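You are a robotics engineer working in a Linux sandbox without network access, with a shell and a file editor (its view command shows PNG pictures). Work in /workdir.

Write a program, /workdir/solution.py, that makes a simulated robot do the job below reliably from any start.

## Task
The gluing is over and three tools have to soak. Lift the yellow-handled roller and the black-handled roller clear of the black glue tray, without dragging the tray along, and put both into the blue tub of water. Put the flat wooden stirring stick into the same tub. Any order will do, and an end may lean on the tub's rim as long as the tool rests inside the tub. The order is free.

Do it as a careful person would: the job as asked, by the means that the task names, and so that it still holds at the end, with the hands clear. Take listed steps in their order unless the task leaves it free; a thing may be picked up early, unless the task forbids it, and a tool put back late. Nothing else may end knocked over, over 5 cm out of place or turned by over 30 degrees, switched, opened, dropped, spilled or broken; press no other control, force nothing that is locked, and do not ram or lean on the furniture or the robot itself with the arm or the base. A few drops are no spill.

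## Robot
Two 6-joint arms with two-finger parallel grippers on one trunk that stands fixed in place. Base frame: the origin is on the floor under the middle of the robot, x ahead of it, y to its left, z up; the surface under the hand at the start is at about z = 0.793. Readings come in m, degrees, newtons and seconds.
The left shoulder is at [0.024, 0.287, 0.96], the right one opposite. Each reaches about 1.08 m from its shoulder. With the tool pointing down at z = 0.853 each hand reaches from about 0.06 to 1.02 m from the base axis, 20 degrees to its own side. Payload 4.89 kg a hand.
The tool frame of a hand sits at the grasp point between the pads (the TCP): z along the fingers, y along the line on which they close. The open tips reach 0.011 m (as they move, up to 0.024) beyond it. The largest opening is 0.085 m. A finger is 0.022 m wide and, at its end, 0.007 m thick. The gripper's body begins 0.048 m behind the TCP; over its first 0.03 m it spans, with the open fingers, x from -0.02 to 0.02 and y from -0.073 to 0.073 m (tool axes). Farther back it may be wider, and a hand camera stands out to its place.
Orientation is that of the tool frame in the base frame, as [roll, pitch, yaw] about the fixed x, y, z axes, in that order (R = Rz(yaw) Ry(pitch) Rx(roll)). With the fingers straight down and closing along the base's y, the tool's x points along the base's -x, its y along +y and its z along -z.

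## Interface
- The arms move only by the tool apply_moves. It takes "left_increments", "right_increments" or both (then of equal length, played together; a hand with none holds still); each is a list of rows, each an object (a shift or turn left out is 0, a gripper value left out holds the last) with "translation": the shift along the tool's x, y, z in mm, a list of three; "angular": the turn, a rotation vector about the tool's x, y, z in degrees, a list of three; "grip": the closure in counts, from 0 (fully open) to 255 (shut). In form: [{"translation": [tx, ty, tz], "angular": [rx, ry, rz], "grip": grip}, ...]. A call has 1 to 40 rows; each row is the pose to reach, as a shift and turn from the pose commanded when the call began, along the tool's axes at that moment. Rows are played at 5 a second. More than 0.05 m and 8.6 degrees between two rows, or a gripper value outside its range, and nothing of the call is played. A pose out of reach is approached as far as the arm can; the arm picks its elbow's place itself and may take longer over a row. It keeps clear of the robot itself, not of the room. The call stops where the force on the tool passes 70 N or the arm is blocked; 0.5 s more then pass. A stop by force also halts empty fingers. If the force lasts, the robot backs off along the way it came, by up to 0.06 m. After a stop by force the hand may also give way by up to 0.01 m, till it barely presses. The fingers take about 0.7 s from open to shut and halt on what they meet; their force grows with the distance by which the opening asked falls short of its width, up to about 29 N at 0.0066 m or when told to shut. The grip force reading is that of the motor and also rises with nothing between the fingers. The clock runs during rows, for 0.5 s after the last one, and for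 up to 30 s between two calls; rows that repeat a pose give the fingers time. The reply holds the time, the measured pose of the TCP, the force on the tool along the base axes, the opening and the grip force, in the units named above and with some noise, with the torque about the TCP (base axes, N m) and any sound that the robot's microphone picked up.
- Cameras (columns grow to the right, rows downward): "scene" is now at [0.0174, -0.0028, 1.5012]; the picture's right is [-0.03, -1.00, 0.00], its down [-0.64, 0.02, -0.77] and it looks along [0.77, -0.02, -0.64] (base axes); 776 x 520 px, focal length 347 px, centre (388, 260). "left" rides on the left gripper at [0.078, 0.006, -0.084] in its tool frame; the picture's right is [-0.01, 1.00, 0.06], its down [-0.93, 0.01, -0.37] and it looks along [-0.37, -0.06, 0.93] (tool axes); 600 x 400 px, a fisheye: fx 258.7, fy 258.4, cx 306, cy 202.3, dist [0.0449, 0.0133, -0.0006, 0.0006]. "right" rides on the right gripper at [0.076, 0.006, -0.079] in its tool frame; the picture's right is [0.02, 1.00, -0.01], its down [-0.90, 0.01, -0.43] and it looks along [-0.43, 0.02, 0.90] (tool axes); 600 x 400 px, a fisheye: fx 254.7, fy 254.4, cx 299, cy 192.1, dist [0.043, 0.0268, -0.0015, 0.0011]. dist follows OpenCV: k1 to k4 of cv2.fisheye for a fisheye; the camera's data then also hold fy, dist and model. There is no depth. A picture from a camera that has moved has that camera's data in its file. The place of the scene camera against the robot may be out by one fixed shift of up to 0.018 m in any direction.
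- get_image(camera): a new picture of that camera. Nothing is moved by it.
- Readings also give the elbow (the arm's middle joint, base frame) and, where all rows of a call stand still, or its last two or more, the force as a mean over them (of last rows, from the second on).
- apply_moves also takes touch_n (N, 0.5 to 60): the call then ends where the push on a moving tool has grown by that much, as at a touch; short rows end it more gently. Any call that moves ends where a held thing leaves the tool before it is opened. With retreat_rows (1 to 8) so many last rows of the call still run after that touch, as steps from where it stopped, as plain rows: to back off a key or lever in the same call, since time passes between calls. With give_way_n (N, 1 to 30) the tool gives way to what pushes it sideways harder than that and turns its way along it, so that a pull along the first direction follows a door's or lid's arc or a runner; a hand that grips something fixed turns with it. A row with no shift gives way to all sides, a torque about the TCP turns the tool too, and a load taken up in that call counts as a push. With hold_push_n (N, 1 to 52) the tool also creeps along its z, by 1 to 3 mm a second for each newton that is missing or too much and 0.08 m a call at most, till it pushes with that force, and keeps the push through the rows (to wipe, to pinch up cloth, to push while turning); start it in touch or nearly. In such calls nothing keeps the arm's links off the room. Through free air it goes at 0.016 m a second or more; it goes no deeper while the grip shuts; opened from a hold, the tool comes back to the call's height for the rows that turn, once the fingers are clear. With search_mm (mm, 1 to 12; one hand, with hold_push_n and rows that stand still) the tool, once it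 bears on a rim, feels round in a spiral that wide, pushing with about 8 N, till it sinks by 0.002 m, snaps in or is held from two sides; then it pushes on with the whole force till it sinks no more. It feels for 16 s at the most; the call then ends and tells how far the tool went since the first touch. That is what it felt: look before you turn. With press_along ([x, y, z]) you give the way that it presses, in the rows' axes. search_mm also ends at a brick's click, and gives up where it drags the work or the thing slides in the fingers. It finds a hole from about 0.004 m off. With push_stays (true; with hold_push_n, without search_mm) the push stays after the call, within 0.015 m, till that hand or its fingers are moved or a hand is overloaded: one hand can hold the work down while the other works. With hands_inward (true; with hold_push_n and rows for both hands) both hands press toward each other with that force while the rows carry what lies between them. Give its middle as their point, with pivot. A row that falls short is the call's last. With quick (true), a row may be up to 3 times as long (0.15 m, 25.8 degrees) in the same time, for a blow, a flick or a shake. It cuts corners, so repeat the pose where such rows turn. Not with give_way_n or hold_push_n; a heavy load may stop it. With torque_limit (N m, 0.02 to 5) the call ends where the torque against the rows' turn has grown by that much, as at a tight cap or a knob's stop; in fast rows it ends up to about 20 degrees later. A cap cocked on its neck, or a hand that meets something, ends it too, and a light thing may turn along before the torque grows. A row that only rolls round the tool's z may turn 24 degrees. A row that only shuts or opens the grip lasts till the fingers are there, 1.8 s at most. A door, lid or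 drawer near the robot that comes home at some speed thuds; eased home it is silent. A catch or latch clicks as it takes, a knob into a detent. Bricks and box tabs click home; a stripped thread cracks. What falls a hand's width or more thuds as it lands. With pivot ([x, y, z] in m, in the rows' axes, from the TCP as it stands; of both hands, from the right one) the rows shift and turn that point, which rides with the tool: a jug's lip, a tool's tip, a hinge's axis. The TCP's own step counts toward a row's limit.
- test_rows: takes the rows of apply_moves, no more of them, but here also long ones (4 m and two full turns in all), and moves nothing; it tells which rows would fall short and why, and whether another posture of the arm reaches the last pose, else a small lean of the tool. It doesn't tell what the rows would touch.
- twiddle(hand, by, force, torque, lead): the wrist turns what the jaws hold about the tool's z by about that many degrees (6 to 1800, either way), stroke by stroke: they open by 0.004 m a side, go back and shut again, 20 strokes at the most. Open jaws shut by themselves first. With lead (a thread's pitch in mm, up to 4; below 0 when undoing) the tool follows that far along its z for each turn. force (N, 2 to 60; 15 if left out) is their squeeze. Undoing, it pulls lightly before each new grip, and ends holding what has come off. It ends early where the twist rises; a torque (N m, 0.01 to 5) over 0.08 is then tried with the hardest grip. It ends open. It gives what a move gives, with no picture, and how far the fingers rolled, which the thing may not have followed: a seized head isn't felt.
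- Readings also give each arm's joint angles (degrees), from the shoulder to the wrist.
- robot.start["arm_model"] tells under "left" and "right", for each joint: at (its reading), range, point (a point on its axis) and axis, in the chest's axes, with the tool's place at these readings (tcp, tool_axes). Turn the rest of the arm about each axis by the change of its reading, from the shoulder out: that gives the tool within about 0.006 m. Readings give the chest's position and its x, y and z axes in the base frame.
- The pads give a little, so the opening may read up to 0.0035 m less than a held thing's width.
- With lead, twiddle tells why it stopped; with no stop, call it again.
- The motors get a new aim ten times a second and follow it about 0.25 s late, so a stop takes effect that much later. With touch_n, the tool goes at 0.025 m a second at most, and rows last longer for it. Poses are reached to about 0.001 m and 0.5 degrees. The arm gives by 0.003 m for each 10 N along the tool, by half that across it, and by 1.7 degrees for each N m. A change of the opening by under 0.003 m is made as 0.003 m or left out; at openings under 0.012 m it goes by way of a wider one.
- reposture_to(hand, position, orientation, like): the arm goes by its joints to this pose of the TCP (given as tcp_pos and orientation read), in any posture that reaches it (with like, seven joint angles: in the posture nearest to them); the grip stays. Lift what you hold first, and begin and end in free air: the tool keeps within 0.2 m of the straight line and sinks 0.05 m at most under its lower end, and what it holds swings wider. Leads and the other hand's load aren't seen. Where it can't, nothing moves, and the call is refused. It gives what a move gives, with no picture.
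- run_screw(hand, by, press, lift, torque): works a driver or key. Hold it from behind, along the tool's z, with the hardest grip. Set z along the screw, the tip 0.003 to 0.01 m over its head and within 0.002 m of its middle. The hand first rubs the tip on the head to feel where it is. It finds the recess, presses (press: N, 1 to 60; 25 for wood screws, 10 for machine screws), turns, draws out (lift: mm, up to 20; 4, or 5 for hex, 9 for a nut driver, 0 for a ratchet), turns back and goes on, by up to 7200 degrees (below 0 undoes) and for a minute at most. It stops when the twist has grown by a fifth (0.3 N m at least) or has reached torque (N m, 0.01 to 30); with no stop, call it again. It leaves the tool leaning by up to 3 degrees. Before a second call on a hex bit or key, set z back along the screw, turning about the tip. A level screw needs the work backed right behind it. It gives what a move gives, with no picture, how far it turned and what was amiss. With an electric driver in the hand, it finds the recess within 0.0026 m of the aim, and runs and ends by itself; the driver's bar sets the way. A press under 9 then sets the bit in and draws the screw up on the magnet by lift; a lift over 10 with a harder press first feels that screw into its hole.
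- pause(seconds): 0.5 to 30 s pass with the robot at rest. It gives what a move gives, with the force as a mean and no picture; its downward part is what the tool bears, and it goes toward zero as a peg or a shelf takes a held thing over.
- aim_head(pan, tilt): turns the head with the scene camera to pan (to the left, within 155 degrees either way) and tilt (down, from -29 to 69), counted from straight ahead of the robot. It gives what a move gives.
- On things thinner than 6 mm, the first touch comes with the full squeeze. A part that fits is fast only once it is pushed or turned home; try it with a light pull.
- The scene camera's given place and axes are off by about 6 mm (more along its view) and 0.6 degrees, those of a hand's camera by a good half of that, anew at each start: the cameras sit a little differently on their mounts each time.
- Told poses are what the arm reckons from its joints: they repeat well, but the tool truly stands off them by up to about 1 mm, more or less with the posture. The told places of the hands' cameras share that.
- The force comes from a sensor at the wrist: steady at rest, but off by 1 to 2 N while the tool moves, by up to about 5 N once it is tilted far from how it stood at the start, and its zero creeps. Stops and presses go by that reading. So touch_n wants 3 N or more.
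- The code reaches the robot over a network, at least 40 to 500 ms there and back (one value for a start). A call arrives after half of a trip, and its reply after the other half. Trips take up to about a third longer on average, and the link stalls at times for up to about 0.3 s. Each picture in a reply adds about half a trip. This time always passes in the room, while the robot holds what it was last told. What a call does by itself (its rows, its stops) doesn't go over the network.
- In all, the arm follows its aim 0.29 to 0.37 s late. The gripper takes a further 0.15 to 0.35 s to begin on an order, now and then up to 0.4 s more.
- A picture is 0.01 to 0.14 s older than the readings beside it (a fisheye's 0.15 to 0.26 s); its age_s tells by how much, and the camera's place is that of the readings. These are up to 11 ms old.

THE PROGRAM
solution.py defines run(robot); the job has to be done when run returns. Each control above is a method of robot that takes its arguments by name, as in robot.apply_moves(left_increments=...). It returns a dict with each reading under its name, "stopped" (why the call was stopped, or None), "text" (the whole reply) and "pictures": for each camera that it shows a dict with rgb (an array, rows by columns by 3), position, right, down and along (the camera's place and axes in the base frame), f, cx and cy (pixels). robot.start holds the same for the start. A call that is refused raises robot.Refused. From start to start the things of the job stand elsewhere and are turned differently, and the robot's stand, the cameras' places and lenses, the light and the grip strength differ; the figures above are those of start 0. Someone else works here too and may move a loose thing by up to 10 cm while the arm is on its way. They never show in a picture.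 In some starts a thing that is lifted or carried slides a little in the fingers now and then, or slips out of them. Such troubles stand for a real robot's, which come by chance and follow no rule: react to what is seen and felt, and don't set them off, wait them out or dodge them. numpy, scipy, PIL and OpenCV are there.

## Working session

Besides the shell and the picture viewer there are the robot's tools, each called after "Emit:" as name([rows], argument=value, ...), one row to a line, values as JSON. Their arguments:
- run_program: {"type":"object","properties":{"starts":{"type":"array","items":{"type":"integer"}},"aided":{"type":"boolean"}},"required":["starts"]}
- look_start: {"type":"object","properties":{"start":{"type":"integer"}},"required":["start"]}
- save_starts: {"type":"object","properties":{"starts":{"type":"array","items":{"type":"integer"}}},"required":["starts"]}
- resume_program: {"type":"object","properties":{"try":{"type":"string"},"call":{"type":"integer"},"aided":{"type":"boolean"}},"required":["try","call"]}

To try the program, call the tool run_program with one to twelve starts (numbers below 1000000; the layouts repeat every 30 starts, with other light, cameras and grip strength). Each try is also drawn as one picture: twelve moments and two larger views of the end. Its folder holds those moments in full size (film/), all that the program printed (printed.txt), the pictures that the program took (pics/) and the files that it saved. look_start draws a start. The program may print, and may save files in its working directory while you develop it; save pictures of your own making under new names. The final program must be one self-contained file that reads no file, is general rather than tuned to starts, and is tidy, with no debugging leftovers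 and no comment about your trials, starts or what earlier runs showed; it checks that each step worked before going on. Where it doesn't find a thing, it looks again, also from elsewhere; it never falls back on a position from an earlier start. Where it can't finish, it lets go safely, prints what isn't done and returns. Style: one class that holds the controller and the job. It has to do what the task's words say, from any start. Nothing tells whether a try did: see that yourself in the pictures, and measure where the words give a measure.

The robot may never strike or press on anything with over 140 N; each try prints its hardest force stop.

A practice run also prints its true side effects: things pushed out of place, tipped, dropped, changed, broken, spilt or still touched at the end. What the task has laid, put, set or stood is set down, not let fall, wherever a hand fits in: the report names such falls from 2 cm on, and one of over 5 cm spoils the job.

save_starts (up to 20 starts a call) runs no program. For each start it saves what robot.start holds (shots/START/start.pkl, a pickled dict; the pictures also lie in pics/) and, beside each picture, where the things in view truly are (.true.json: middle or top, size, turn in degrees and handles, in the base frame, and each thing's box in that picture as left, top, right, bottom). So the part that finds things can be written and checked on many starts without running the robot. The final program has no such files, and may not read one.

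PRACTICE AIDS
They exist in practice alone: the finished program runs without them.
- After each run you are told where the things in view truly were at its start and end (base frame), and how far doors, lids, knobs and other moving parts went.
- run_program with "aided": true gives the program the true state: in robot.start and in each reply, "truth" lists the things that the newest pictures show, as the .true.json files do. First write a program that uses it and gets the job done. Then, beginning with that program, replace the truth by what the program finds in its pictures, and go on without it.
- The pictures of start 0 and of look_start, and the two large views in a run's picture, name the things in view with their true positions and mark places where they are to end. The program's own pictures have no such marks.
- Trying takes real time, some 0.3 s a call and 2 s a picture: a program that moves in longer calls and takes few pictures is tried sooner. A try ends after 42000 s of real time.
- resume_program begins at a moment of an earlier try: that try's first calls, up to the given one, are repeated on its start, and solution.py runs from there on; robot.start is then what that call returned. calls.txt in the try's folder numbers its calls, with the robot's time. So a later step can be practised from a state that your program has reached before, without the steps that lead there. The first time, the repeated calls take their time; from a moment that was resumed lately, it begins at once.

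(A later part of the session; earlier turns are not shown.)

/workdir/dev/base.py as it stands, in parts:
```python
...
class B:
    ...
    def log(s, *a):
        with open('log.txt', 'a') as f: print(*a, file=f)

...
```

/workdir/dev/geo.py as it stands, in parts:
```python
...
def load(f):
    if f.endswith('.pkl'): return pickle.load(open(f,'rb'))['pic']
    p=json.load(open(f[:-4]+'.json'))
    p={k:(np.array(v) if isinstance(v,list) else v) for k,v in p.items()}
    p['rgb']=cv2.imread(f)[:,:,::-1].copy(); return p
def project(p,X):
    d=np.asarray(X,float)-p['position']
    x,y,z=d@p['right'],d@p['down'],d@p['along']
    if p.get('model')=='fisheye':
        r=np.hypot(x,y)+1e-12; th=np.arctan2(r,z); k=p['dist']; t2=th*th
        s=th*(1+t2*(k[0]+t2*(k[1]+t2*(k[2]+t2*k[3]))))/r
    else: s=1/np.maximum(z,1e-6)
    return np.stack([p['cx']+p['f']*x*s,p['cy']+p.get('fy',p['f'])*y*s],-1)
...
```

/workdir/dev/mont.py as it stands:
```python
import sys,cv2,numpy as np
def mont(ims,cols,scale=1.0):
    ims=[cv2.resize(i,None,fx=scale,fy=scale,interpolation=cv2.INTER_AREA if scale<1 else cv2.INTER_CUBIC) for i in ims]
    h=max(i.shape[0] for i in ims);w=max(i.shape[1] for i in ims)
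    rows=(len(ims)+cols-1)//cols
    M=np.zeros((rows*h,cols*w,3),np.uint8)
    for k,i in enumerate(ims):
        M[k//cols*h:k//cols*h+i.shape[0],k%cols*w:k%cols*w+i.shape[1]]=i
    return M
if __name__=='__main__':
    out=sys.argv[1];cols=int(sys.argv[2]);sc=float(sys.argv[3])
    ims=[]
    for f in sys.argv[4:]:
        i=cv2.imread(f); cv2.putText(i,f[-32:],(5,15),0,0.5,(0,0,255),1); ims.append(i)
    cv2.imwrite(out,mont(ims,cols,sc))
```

View /workdir/dev/m1.png

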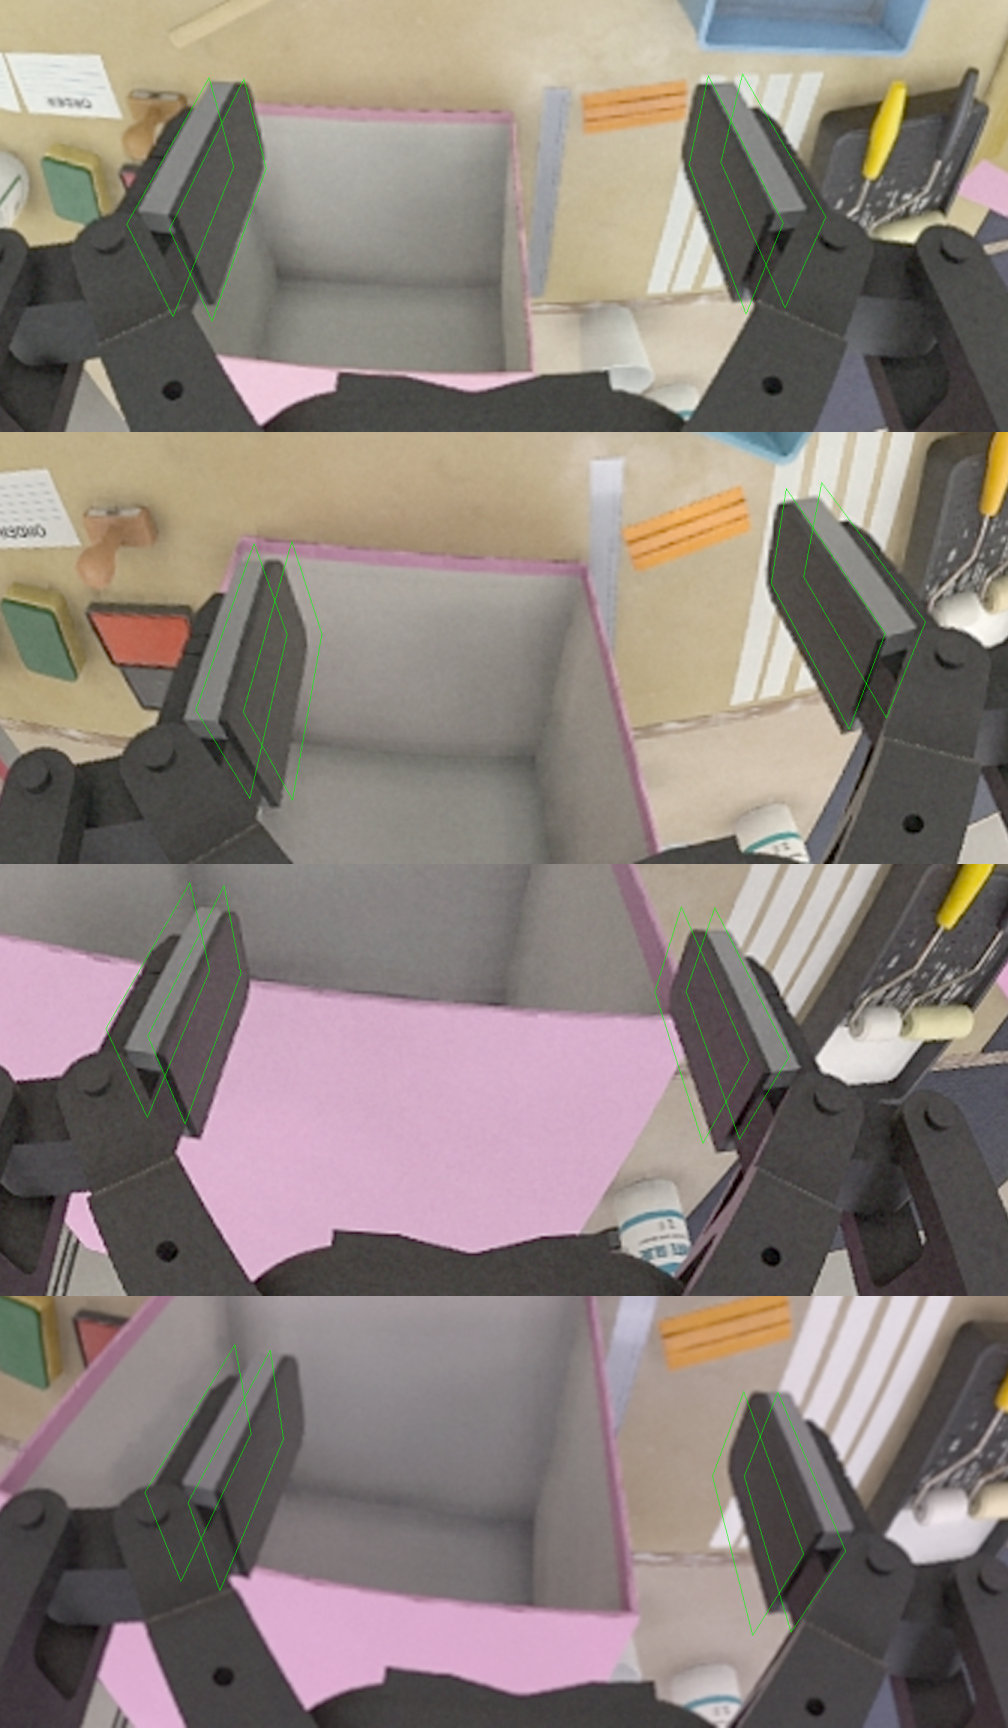

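```bash
cd /workdir/dev && cat > head.py <<'E'
"""Put the stirring stick and the two glue rollers into the rinsing tub.

A pose is [x, y, z, heading, pitch, roll] in metres and degrees, with x ahead,
y to the left and z up; a positive pitch lowers the x axis.  A hand's x points
away from its camera, and a roller's x from the middle of its handle to its nap.
Things are found by fitting their outlines and colours to the cameras' pictures.
"""
from itertools import product
from types import SimpleNamespace

import cv2
import numpy as np
from scipy.spatial import cKDTree
from scipy.spatial.transform import Rotation

UP = np.array([0.0, 0.0, 1.0])
HAND_TO_TOOL = np.diag([-1.0, 1.0, -1.0])
FULL_OPENING = 0.0853
ROUGH_BENCH_HEIGHT = 0.793

TUB_HALF = np.array([0.097, 0.077])      # inside, along and across
TUB_LIP = 0.005
TUB_HEIGHT = 0.080
STICK_HALF = np.array([0.095, 0.009, 0.002])
HANDLE_HALF = 0.060
HANDLE_RADIUS = 0.009
NAP_REACH = 0.183                        # from the handle's middle to the nap's axis
NAP_RADIUS = 0.018
NAP_HALF = {"black": 0.050, "yellow": 0.025}

COLOURS = ("blue", "yellow", "black", "pale", "wood", "ground", "pink")


# ---------------------------------------------------------------- geometry

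def wrap(angle, period=360.0):
    return (angle + period / 2) % period - period / 2


def ramp(value, low, high):
    return np.clip((value - low) / (high - low), 0.0, 1.0)


def unit(vectors):
    return vectors / (np.linalg.norm(vectors, axis=-1, keepdims=True) + 1e-9)


def ahead(heading):
    return np.array([np.cos(np.radians(heading)), np.sin(np.radians(heading)), 0.0])


def pose_at(point, heading=0.0, pitch=0.0, roll=0.0):
    return np.array([*point, heading, pitch, roll], float)


def at_height(pose, z):
    return np.array([*pose[:2], z, *pose[3:]], float)


def axes_of(poses):
    return Rotation.from_euler("ZYX", np.asarray(poses)[..., 3:], degrees=True).as_matrix()


def pose_from(point, axes):
    return pose_at(point, *Rotation.from_matrix(axes).as_euler("ZYX", degrees=True))


def placed(pose, points):
    """Points of a thing's own frame, in the frame that its pose is given in."""
    return np.asarray(points, float) @ axes_of(pose).T + pose[:3]


def local(pose, points):
    return (np.asarray(points, float) - pose[:3]) @ axes_of(pose)


def compose(outer, inner):
    return pose_from(placed(outer, inner[:3]), axes_of(outer) @ axes_of(inner))


def invert(pose):
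    return pose_from(local(pose, np.zeros(3)), axes_of(pose).T)


def along_path(corners, spacing):
    """Points along a polyline, no farther apart than spacing."""
    corners = np.asarray(corners, float)
    parts = [np.linspace(a, b, int(np.ceil(np.linalg.norm((b - a)[:3]) / spacing)), endpoint=False)
             for a, b in zip(corners, corners[1:])]
    return np.vstack(parts + [corners[-1:]])


def tip_reach(opening):
    """How far the finger tips stand beyond the grasp point."""
    return np.interp(opening, [0.0, 0.018, 0.030, 0.040, 0.055, FULL_OPENING],
                     [0.0245, 0.0242, 0.0236, 0.0227, 0.0203, 0.011])


# ---------------------------------------------------------------- shapes
# An outline is a table of short strokes.  Columns: both ends (6), the axis of a
# round part (3), both ends' offsets across the line of sight (2) and along it
# (2), the normal of the face that has to be in sight (3) and a weight.

def sharp_edge(corners, spacing, weight=1.0, facing=(0, 0, 0)):
    points = along_path(corners, spacing)
    return [[*a, *b, *unit(b - a), 0, 0, 0, 0, *facing, weight] for a, b in zip(points, points[1:])]


def round_sides(corners, spacing, weight=1.0):
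    """Both silhouettes of a round part; each corner is x, y, z and radius."""
    points = along_path(corners, spacing)
    return [[*a[:3], *b[:3], *unit((b - a)[:3]), side * a[3], side * b[3], 0, 0, 0, 0, 0, weight]
            for a, b in zip(points, points[1:]) for side in (1, -1)]


def round_end(centre, outward, radius, weight=1.0):
    angles = np.radians([-50, -15, 15, 50])
    return [[*centre, *centre, *outward, *radius * np.sin(pair), *radius * np.cos(pair), 0, 0, 0, weight]
            for pair in zip(angles, angles[1:])]


def patch(colour, corners, spacing, weight):
    points = along_path(corners, spacing)
    return [[*point, COLOURS.index(colour), weight / len(points)] for point in points]


def shape(strokes, patches):
    return SimpleNamespace(strokes=np.array(strokes, np.float32), patches=np.array(patches, np.float32))


def rectangle(half, z=0.0):
    return [(half[0] * a, half[1] * b, z) for a, b in ((1, 1), (-1, 1), (-1, -1), (1, -1), (1, 1))]


def fingers_shape():
    """The pads of the open hand, as its own camera sees them."""
    strokes, patches = [], []
    for side in (1, -1):
        inner, outer = side * FULL_OPENING / 2, side * (FULL_OPENING / 2 + 0.007)
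        strokes += sharp_edge([(0.011, inner, 0.024), (0.011, inner, -0.011),
                               (-0.011, inner, -0.011), (-0.011, outer, -0.011)], 0.0025)
        strokes += sharp_edge([(-0.011, outer, -0.011), (-0.011, outer, 0.0265),
                               (-0.011, inner, 0.0265)], 0.0025, 0.5)
        patches += patch("black", [(0.004, inner, -0.006), (0.004, inner, 0.020)], 0.005, 0.1)
    return shape(strokes, patches)


def tub_shape():
    """The tub about the middle of its rim."""
    strokes = sharp_edge(rectangle(TUB_HALF + TUB_LIP), 0.016) + sharp_edge(rectangle(TUB_HALF), 0.016, 0.6)
    foot = np.array(rectangle(TUB_HALF + 0.003, -TUB_HEIGHT))
    for a, b in zip(foot, foot[1:]):
        strokes += sharp_edge([a, b], 0.024, facing=unit((a + b) * [1, 1, 0]))
    return shape(strokes, patch("blue", rectangle(TUB_HALF + TUB_LIP / 2), 0.03, 0.5)
                 + patch("blue", rectangle(TUB_HALF - 0.008), 0.04, 0.3))


def stick_shape():
    length, width, top = STICK_HALF
    strokes, patches = [], patch("wood", [(-0.085, 0, top), (0.085, 0, top)], 0.02, 0.3)
    for sign in (1, -1):
        strokes += sharp_edge([(0.007 - length, sign * width, top), (length - 0.007, sign * width, top)], 0.008)
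        strokes += sharp_edge([(sign * length, -0.004, top), (sign * length, 0.004, top)], 0.003, 1.5)
        for end in (1, -1):      # a line that runs on past the end is not the stick
            strokes += sharp_edge([(end * (length + 0.008), sign * width, top),
                                   (end * (length + 0.032), sign * width, top)], 0.009, -0.7)
        patches += patch("ground", [(-0.08, sign * 0.018, 0), (0.08, sign * 0.018, 0)], 0.03, 0.1)
    return shape(strokes, patches)


def roller_parts(colour):
    """Handle, wire and nap as lines of x, y, z and radius."""
    half = NAP_HALF[colour]
    handle = [(-HANDLE_HALF, 0, 0, 0.007), (0, 0, 0, 0.012), (HANDLE_HALF, 0, 0, 0.008)]
    wire = [(x, y, 0, 0.0025) for x, y in
            ((HANDLE_HALF, 0), (0.112, 0), (0.150, -half - 0.012), (NAP_REACH - 0.005, -half - 0.012))]
    nap = [(NAP_REACH, -half, 0, NAP_RADIUS), (NAP_REACH, half, 0, NAP_RADIUS)]
    return handle, wire, nap


def roller_shape(colour):
    handle, wire, nap = roller_parts(colour)
    strokes = round_sides(handle, 0.0101) + round_sides(wire, 0.014, 0.8) + round_sides(nap, 0.0126)
    strokes += round_end(handle[0][:3], (-1, 0, 0), handle[0][3], 1.5)
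    strokes += round_end(handle[-1][:3], (1, 0, 0), handle[-1][3])
    strokes += round_end(nap[0][:3], (0, -1, 0), NAP_RADIUS) + round_end(nap[1][:3], (0, 1, 0), NAP_RADIUS)
    inset = NAP_HALF[colour] - 0.008
    return shape(strokes, patch(colour, [(-0.054, 0, 0), (0.054, 0, 0)], 0.011, 0.6)
                 + patch("pale", [(NAP_REACH, -inset, 0), (NAP_REACH, inset, 0)], 0.012, 0.2))


SHAPES = {"fingers": fingers_shape(), "tub": tub_shape(), "stick": stick_shape(),
          "black": roller_shape("black"), "yellow": roller_shape("yellow")}


# ---------------------------------------------------------------- vision

def to_pixels(view, rays):
    """Columns and rows of directions that are given in the camera's axes."""
    x, y, z = np.moveaxis(rays, -1, 0)
    if view.dist is None:
        scale = 1 / np.maximum(z, 1e-4)
    else:
        radius = np.hypot(x, y) + 1e-9
        angle = np.arctan2(radius, z)
        square = np.minimum(angle * angle, 2.5)
        k1, k2, k3, k4 = view.dist
        scale = angle * (1 + square * (k1 + square * (k2 + square * (k3 + square * k4)))) / radius
    return ((view.cx + view.fx * x * scale).astype(np.float32),
            (view.cy + view.fy * y * scale).astype(np.float32))


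def project(view, points):
    return to_pixels(view, (points - view.eye) @ view.axes)


def sample(image, pixels):
    return cv2.remap(image, *pixels, cv2.INTER_LINEAR)


def level_grid(centre, half, z, cell):
    """Points of a level rectangle; rows run along x and columns along y."""
    x, y = np.meshgrid(*(np.arange(c - h, c + h, cell) for c, h in zip(centre, half)), indexing="ij")
    return np.dstack([x, y, np.full_like(x, z)])


def tint(rgb):
    """Log brightness, red against green, and yellow against blue."""
    red, green, blue = np.moveaxis(np.log(rgb + 12.0), -1, 0)
    return np.stack([(red + green + blue) / 3, red - green, (red + green) / 2 - blue], -1)


def colour_maps(rgb, bench_tint):
    """How well each pixel suits each of COLOURS, judged against the bench's own colour."""
    light, red, yellow = np.moveaxis(tint(cv2.GaussianBlur(rgb, (0, 0), 0.8)) - bench_tint, -1, 0)
    blue = ramp(-red - 0.5 * yellow, 0.32, 0.45)
    wood = ramp(abs(red - 0.02), 0.14, 0.08) * ramp(abs(yellow - 0.11), 0.30, 0.21) * ramp(light, -0.8, -0.5)
    maps = {"blue": blue, "wood": wood, "ground": np.maximum(blue, wood),
            "yellow": ramp(yellow - 2 * np.maximum(red - 0.2, 0), 0.33, 0.6),
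            "black": ramp(light, -0.2, -0.55) * ramp(yellow, 0.2, 0.0) * (1 - blue),
            "pale": ramp(light, -0.45, 0.0) * (1 - blue),
            "pink": ramp(red, 0.02, 0.1) * ramp(yellow, -0.12, -0.24)}
    return np.dstack([maps[name] for name in COLOURS]).astype(np.float32)


def edge_field(rgb, blur, valid):
    """Doubled direction (a unit vector) and strength over the grain of the edge at each pixel."""
    smooth = cv2.GaussianBlur(rgb, (0, 0), blur)
    dx, dy = cv2.Scharr(smooth, -1, 1, 0, scale=1 / 32), cv2.Scharr(smooth, -1, 0, 1, scale=1 / 32)
    doubled = np.dstack([(dy * dy - dx * dx).sum(2), -2 * (dx * dy).sum(2)])
    strength = np.sqrt(np.linalg.norm(doubled, axis=2))
    grain = np.percentile(strength[valid > 0.5], 30) if (valid > 0.5).any() else 0.0
    return unit(doubled), (strength / (0.6 + 1.5 * grain))[..., None]


def edge_maps(rgb, valid):
    """Edges for a wide search, for judging a fit and for polishing it."""
    direction, strength = edge_field(rgb, 1.0, valid)
    plain = direction * strength ** 2 / (1 + strength ** 2)
    return {"wide": cv2.GaussianBlur(plain, (0, 0), 2.5), "plain": plain,
            "sharp": direction * np.log1p(strength ** 2) / 4}


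def outline(strokes, eyes):
    """Ends of the strokes as seen from each of the eyes, and whether they face that eye."""
    ends, axis = strokes[:, :6].reshape(-1, 2, 3), strokes[:, 6:9]
    sight = ends.mean(1) - eyes[:, None]
    across = unit(np.cross(axis, sight))
    behind = np.cross(axis, across) * np.sign((axis * sight).sum(-1, keepdims=True))
    points = (ends + strokes[:, 9:11, None] * across[:, :, None] + strokes[:, 11:13, None] * behind[:, :, None])
    return points, (strokes[:, 13:16] * sight).sum(-1) <= 0


def evidence(view, form, poses, edges):
    """For each pose: edge agreement, edge weight in sight, colour agreement, colour weight in sight."""
    turned = np.swapaxes(axes_of(poses), 1, 2)
    eyes = (turned @ (view.eye - poses[:, :3])[..., None])[..., 0].astype(np.float32)
    cameras = (turned @ view.axes).astype(np.float32)
    points, facing = outline(form.strokes, eyes)
    column, row = to_pixels(view, (points.reshape(len(poses), -1, 3) - eyes[:, None]) @ cameras)
    middle = (column[:, ::2] + column[:, 1::2]) / 2, (row[:, ::2] + row[:, 1::2]) / 2
    dx, dy = column[:, ::2] - column[:, 1::2], row[:, ::2] - row[:, 1::2]
    field = sample(view.edges[edges], middle)
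    agreement = (field[..., 0] * (dx * dx - dy * dy) + field[..., 1] * 2 * dx * dy) / (dx * dx + dy * dy + 1e-6)
    weight = form.strokes[:, 16]
    agreement = np.where(weight < 0, np.maximum(agreement, 0), agreement)
    weight = weight * facing * sample(view.valid, middle) / weight[weight > 0].sum()

    spots = to_pixels(view, (form.patches[:, :3] - eyes[:, None]) @ cameras)
    suits = np.zeros_like(spots[0])
    for index in np.unique(form.patches[:, 3]).astype(int):
        own = form.patches[:, 3] == index
        suits[:, own] = sample(view.colours[index], spots)[:, own]
    share = form.patches[:, 4] * sample(view.valid, spots)
    return np.array([(agreement * weight).sum(1), np.maximum(weight, 0).sum(1), (suits * share).sum(1), share.sum(1)])


def merit(views, form, poses, edges):
    """Agreement beyond chance, so that what is out of sight counts neither way."""
    edge, edge_seen, colour, colour_seen = np.mean([evidence(view, form, poses, edges) for view in views], 0)
    return edge - 0.15 * edge_seen + colour - 0.5 * colour_seen


def judge(views, name, pose):
    """A sighting: the pose with its merit, its mean agreements and the share that was in sight."""
    form = SHAPES[name]
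    edge, edge_seen, colour, colour_seen = np.mean([evidence(view, form, pose[None], "plain")[:, 0]
                                                    for view in views], 0)
    return SimpleNamespace(pose=pose, merit=merit(views, form, pose[None], "plain")[0], seen=edge_seen,
                           edge=edge / max(edge_seen, 0.1), colour=colour / max(colour_seen, 0.05))


def climb(views, name, pose, spread, edges, rounds, anchor=None, slack=None):
    """Evolve a pose toward the best merit; slack is how far it may cheaply stray from the anchor."""
    random = np.random.default_rng(0)
    spread = np.asarray(spread, float)
    covariance, best, best_value = np.eye(6), pose, -np.inf
    shares = np.log(12.5 / np.arange(1, 13))
    shares /= shares.sum()
    for _ in range(rounds):
        steps = random.standard_normal((80, 6)) @ np.linalg.cholesky(covariance + 1e-9 * np.eye(6)).T
        steps[0] = 0
        poses = pose + steps * spread
        values = merit(views, SHAPES[name], poses, edges)
        if anchor is not None:
            values -= 0.01 * (((poses - anchor) / slack) ** 2).sum(1)
        order = np.argsort(-values)[:len(shares)]
        if values[order[0]] > best_value:
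            best, best_value = poses[order[0]], values[order[0]]
        covariance = 0.4 * covariance + 0.6 * (steps[order].T * shares) @ steps[order]
        pose = shares @ poses[order]
    return best


def fit(views, name, guess, spread):
    """Refine a guess that may be out by about spread in each of its six figures."""
    spread = np.asarray(spread, float)
    slack = 2 * spread + 1e-6
    starts = (guess, climb(views, name, guess, spread, "wide", 10, guess, slack))
    poses = [climb(views, name, start, spread * 0.4, "plain", 10, guess, slack) for start in starts]
    pose = max(poses, key=lambda pose: judge(views, name, pose).merit)
    return judge(views, name, climb(views, name, pose, spread * 0.15, "sharp", 12, guess, slack))


def scan(view, name, centre, half, z, count):
    """The likeliest level poses of a thing at height z within a rectangle, by template matching."""
    cell, bins, form = 0.002, 12, SHAPES[name]
    ends, facing = outline(form.strokes, np.array([[0, 0, 9.0]]))
    ends, weights = ends[0, facing[0]], form.strokes[facing[0], 16]
    weights = weights / weights[weights > 0].sum()
    border = int(np.linalg.norm(ends, axis=2).max() / cell) + 2
    grid = level_grid(centre, np.add(half, border * cell), z, cell)
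    pixels = project(view, grid)
    valid = cv2.erode(sample(view.valid, pixels), np.ones((3, 3)))
    direction, strength = edge_field(sample(cv2.GaussianBlur(view.rgb, (0, 0), 0.7), pixels), 0.7, valid)
    field = direction * strength ** 2 / (1 + strength ** 2)
    layers = [(cv2.dilate(field @ np.float32([np.cos(a), np.sin(a)]), np.ones((2, 2))) - 0.25) * valid
              for a in np.arange(bins) * 2 * np.pi / bins]
    layers += [(sample(colour, pixels) - 0.5) * valid for colour in view.colours]
    rows, columns = np.subtract(valid.shape, 2 * border)
    turns = ([(heading, 0, roll) for heading in range(-180, 180, 3) for roll in (0, 180)] if name in NAP_HALF
             else [(heading, 0, 0) for heading in range(-90, 90, 2)])
    best = np.full((rows, columns), -9, np.float32)
    best_turn = np.zeros((rows, columns), int)
    for index, turn in enumerate(turns):
        pose = pose_at((0, 0, 0), *turn)
        turned = placed(pose, ends)
        run = turned[:, 1] - turned[:, 0]
        kinds = np.r_[np.round(np.arctan2(run[:, 0], run[:, 1]) * bins / np.pi) % bins, bins + form.patches[:, 3]]
        offsets = np.round(np.vstack([turned.mean(1), placed(pose, form.patches[:, :3])])[:, :2] / cell) + border
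        total = np.zeros((rows, columns), np.float32)
        for kind, (i, j), weight in zip(kinds.astype(int), offsets.astype(int), np.r_[weights, form.patches[:, 4]]):
            cv2.scaleAdd(layers[kind][i:i + rows, j:j + columns], float(weight), total, total)
        best_turn[total > best] = index
        np.maximum(best, total, out=best)
    found = []
    for _ in range(count):
        i, j = np.unravel_index(best.argmax(), best.shape)
        found.append(pose_at(grid[i + border, j + border], *turns[best_turn[i, j]]))
        cv2.circle(best, (int(j), int(i)), 8, -9, -1)
    return found


def gripper_blocks(opening):
    """Corners of blocks, in the hand's frame, that cover the gripper in its own camera."""
    tip, gap = -tip_reach(opening), opening / 2
    knuckle = [(0.016, gap + 0.002, tip + 0.040), (0.016, gap + 0.034, tip + 0.040),
               (0.021, 0.012, 0.075), (0.021, 0.068, 0.075)]
    blocks = [[(0.011, gap, tip), (0.011, gap + 0.008, tip), (0.011, gap, tip + 0.038),
               (0.011, gap + 0.018, tip + 0.038), (0.008, gap + 0.014, tip + 0.012)], knuckle]
    blocks = [[(front * x, side * y, z) for x, y, z in block for front in (1, -1)]
              for block in blocks for side in (1, -1)]
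    return [np.array(block) for block in blocks] + [np.array(list(product((-0.034, 0.03), (-0.04, 0.04), (0.056, 0.075))))]


def make_view(picture, bench_tint, hand=None, opening=None, shift=(0, 0, 0)):
    """A picture prepared for fitting.  With a hand's pose, its camera is shifted and its gripper masked."""
    rgb = picture["rgb"].astype(np.float32)
    fisheye = picture.get("model") == "fisheye"
    view = SimpleNamespace(
        rgb=rgb, hand=hand, eye=np.array(picture["position"], float),
        axes=np.column_stack([picture["right"], picture["down"], picture["along"]]),
        fx=picture["f"], fy=picture.get("fy", picture["f"]), cx=picture["cx"], cy=picture["cy"],
        dist=[float(k) for k in picture["dist"]] if fisheye else None)
    valid = np.ones(rgb.shape[:2], np.uint8)
    if fisheye:
        lit = np.argwhere(cv2.GaussianBlur(rgb.max(2), (0, 0), 2) > 20)[:, ::-1].astype(np.int32)
        valid = cv2.fillConvexPoly(valid * 0, cv2.convexHull(np.ascontiguousarray(lit)), 1)
    if hand is not None:
        view.eye += axes_of(hand) @ shift
    if opening is not None:
        for block in gripper_blocks(opening):
            points = along_path([corner for pair in product(block, block) for corner in pair], 0.01)
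            pixels = np.column_stack(project(view, placed(hand, points)))
            cv2.fillConvexPoly(valid, cv2.convexHull(pixels.round().astype(np.int32)), 0)
    view.valid = cv2.erode(valid, np.ones((5, 5)), borderValue=0).astype(np.float32)
    view.edges = edge_maps(rgb, view.valid)
    if bench_tint is None:
        pixels = project(view, level_grid((0.58, -0.05), (0.12, 0.5), ROUGH_BENCH_HEIGHT, 0.005))
        bench_tint = commonest(tint(sample(cv2.blur(rgb, (5, 5)), pixels))[sample(view.valid, pixels) > 0.9])
    view.bench_tint = bench_tint
    view.colours = cv2.split(colour_maps(rgb, bench_tint))
    return view


def commonest(tints):
    """The middle of the largest cluster of tints."""
    middle = np.median(tints, 0)
    for _ in range(4):
        distance = np.linalg.norm((tints - middle) * [0.3, 1, 1], axis=1)
        middle = np.median(tints[distance <= np.median(distance)], 0)
    return middle


def from_hand(view):
    """The same view with the hand's frame as its world."""
    return SimpleNamespace(**{**vars(view), "eye": local(view.hand, view.eye),
                              "axes": axes_of(view.hand).T @ view.axes})
E
cat > data.py <<'E'
import glob,pickle,json,re,time
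import numpy as np, cv2
import head as H
from head import *
from mont import mont
np.set_printoptions(precision=1,suppress=True,linewidth=170)
def handpose(d,h): return pose_from(np.array(d[h+'_tcp_pos']),Rotation.from_euler('xyz',d[h+'_orientation'],degrees=True).as_matrix()@HAND_TO_TOOL)
def campose(p):
    A=np.column_stack([p['right'],p['down'],p['along']]); return np.array(p['position']),Rotation.from_matrix(A).as_matrix()
def start(s): return pickle.load(open(f'../shots/{s}/start.pkl','rb'))
def hand_from_cam(s,h,p):
    d=start(s); hp=handpose(d,h); e0,A0=campose(d['pictures'][h]); e,A=campose(p)
    R=A@A0.T@axes_of(hp); return pose_from(e-R@local(hp,e0),R)
OPEN={'stick45':.04,'held':.018,'tub':.018,'pre':.055,'seated':.018}
def rec(s,tag,run='004',k=0):
    fs=sorted(glob.glob(f'../runs/{run}_start{s}/v_*{tag}.pkl'))
    if len(fs)<=k: return None
    f=fs[k]; v=pickle.load(open(f,'rb')); cam=f.split('_')[-2]
    op=([o for t,o in OPEN.items() if tag.endswith(t)]+[FULL_OPENING])[0]
    return SimpleNamespace(pic=v['pic'],truth=v['truth'],cam=cam,hand=None if cam=='scene' else hand_from_cam(s,cam,v['pic']),opening=None if cam=='scene' else op)
def true_pose(T,name):
    if name=='tub':
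        o=T['rinsing tub']; return pose_at(np.array(o['centre'])+[0,0,.04],o['yaw'])
    if name=='stick':
        o=T['stirring stick']; return pose_at(o['centre'],o['yaw'])
    o=T[name+' glue roller']; p=pose_at(o['centre'],wrap(o['yaw']+90),o['tilt'])
    return pose_at(placed(p,[-.0635,.0085,0]),*p[3:])
def err(p,t,name):
    d=p-t; d[3]=wrap(d[3],360 if name in NAP_HALF else 180); d[5]=wrap(d[5])
    d[:3]=1000*local(pose_at(t[:3],t[3]),p[:3]) if name!='tub' else d[:3]*1000
    return d
def draw(view,items,sc=1,mask=True):
    im=view.rgb[:,:,::-1].copy()
    if mask: im[view.valid<.5]=im[view.valid<.5]*.7+[0,0,50]
    im=cv2.resize(im.clip(0,255).astype(np.uint8),None,fx=sc,fy=sc,interpolation=cv2.INTER_CUBIC)
    for name,pose in items:
        st=SHAPES[name].strokes
        pts,f=outline(st,local(pose,view.eye)[None]); pts=pts[0][f[0]&(st[:,16]>0)]
        px=np.stack(project(view,placed(pose,pts)),-1)
        cv2.polylines(im,list((((px+.5)*sc-.5)*16).round().astype(np.int32)),False,(0,255,0),1,cv2.LINE_AA,4)
    return im
E
cat > t1.py <<'E'
from data import *
S={}
for s in (0,1,2,4,5,6,7,8,9,10):
  for h,tags in (('left',['left_survey','left_park','blaafter']),('right',['right_survey','stick140','stickafter'])):
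    vs=[];bt=None
    for t in tags:
        r=rec(s,t); v=make_view(r.pic,bt,r.hand); bt=v.bench_tint; vs.append(from_hand(v))
    t0=time.time()
    f=fit(vs,'fingers',np.zeros(6),[.005,.005,.005,0,0,0]); dt=time.time()-t0
    single=[fit([v],'fingers',np.zeros(6),[.005,.005,.005,0,0,0]).pose[:3] for v in vs]
    print(s,h,f.pose[:3]*1000,'edge %.2f col %.2f'%(f.edge,f.colour),'dev',np.linalg.norm(np.array(single)-f.pose[:3],axis=1)*1000,'%.1fs'%dt)
    S[s,h]=(-f.pose[:3],bt)
print(np.mean([v[0] for v in S.values()],0)*1000,np.std([v[0] for v in S.values()],0)*1000)
pickle.dump(S,open('cal.pkl','wb'))
E
python3 t1.py
```

```text
0 left [-6.2  2.5  4.9] edge 0.73 col 1.00 dev [0.9 0.4 0.4] 0.3s
0 right [ 2.2 -1.3 -1.2] edge 0.78 col 1.00 dev [2.  0.2 0.3] 0.3s
1 left [-2.7 -2.   4.4] edge 0.69 col 1.00 dev [1.4 2.  0.4] 0.3s
1 right [ 1.9 -1.  -3.2] edge 0.78 col 1.00 dev [1.1 0.1 0.1] 0.2s
2 left [ 2.3 -1.3  5.4] edge 0.80 col 1.00 dev [0.1 0.3 1.9] 0.2s
2 right [ 0.3 -2.   1.5] edge 0.74 col 1.00 dev [2.2 0.  0.5] 0.2s
4 left [ 2.5 -5.1  2. ] edge 0.75 col 1.00 dev [0.4 0.3 0.3] 0.2s
4 right [-0.9 -5.4 -1.7] edge 0.84 col 1.00 dev [0.3 0.2 1.3] 0.2s
5 left [-0.6  0.6  6.1] edge 0.71 col 1.00 dev [0.5 0.6 0.2] 0.2s
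5 right [-0.9 -1.2 -4. ] edge 0.84 col 1.00 dev [0.1 0.1 0.1] 0.2s
6 left [-3.   1.7 -4.6] edge 0.63 col 1.00 dev [0.1 0.  2. ] 0.2s
6 right [2.2 2.7 1.5] edge 0.78 col 1.00 dev [0.2 0.2 0.1] 0.2s
7 left [-2.1 -0.6  6.9] edge 0.71 col 1.00 dev [0.1 0.5 0.4] 0.2s
7 right [1.6 2.5 0.1] edge 0.82 col 1.00 dev [0.9 0.8 0.9] 0.2s
8 left [-1.5  1.3 -2.1] edge 0.65 col 1.00 dev [0.4 2.2 0.6] 0.2s
8 right [ 3.6 -0.  -8.3] edge 0.81 col 1.00 dev [0.8 0.1 0.2] 0.2s
9 left [-1.   0.6 -5.2] edge 0.65 col 1.00 dev [1.8 2.4 1.7] 0.2s
9 right [ 2.1 -1.8 -3.2] edge 0.83 col 1.00 dev [0.2 0.3 0.8] 0.2s
10 left [-1.  -0.9 -1.9] edge 0.67 col 1.00 dev [0.9 2.  0.4] 0.2s
10 right [ 5.2  3.  -4.6] edge 0.86 col 1.00 dev [0.1 0.2 0.3] 0.2s
[-0.2  0.4  0.4] [2.6 2.3 4.2]
```

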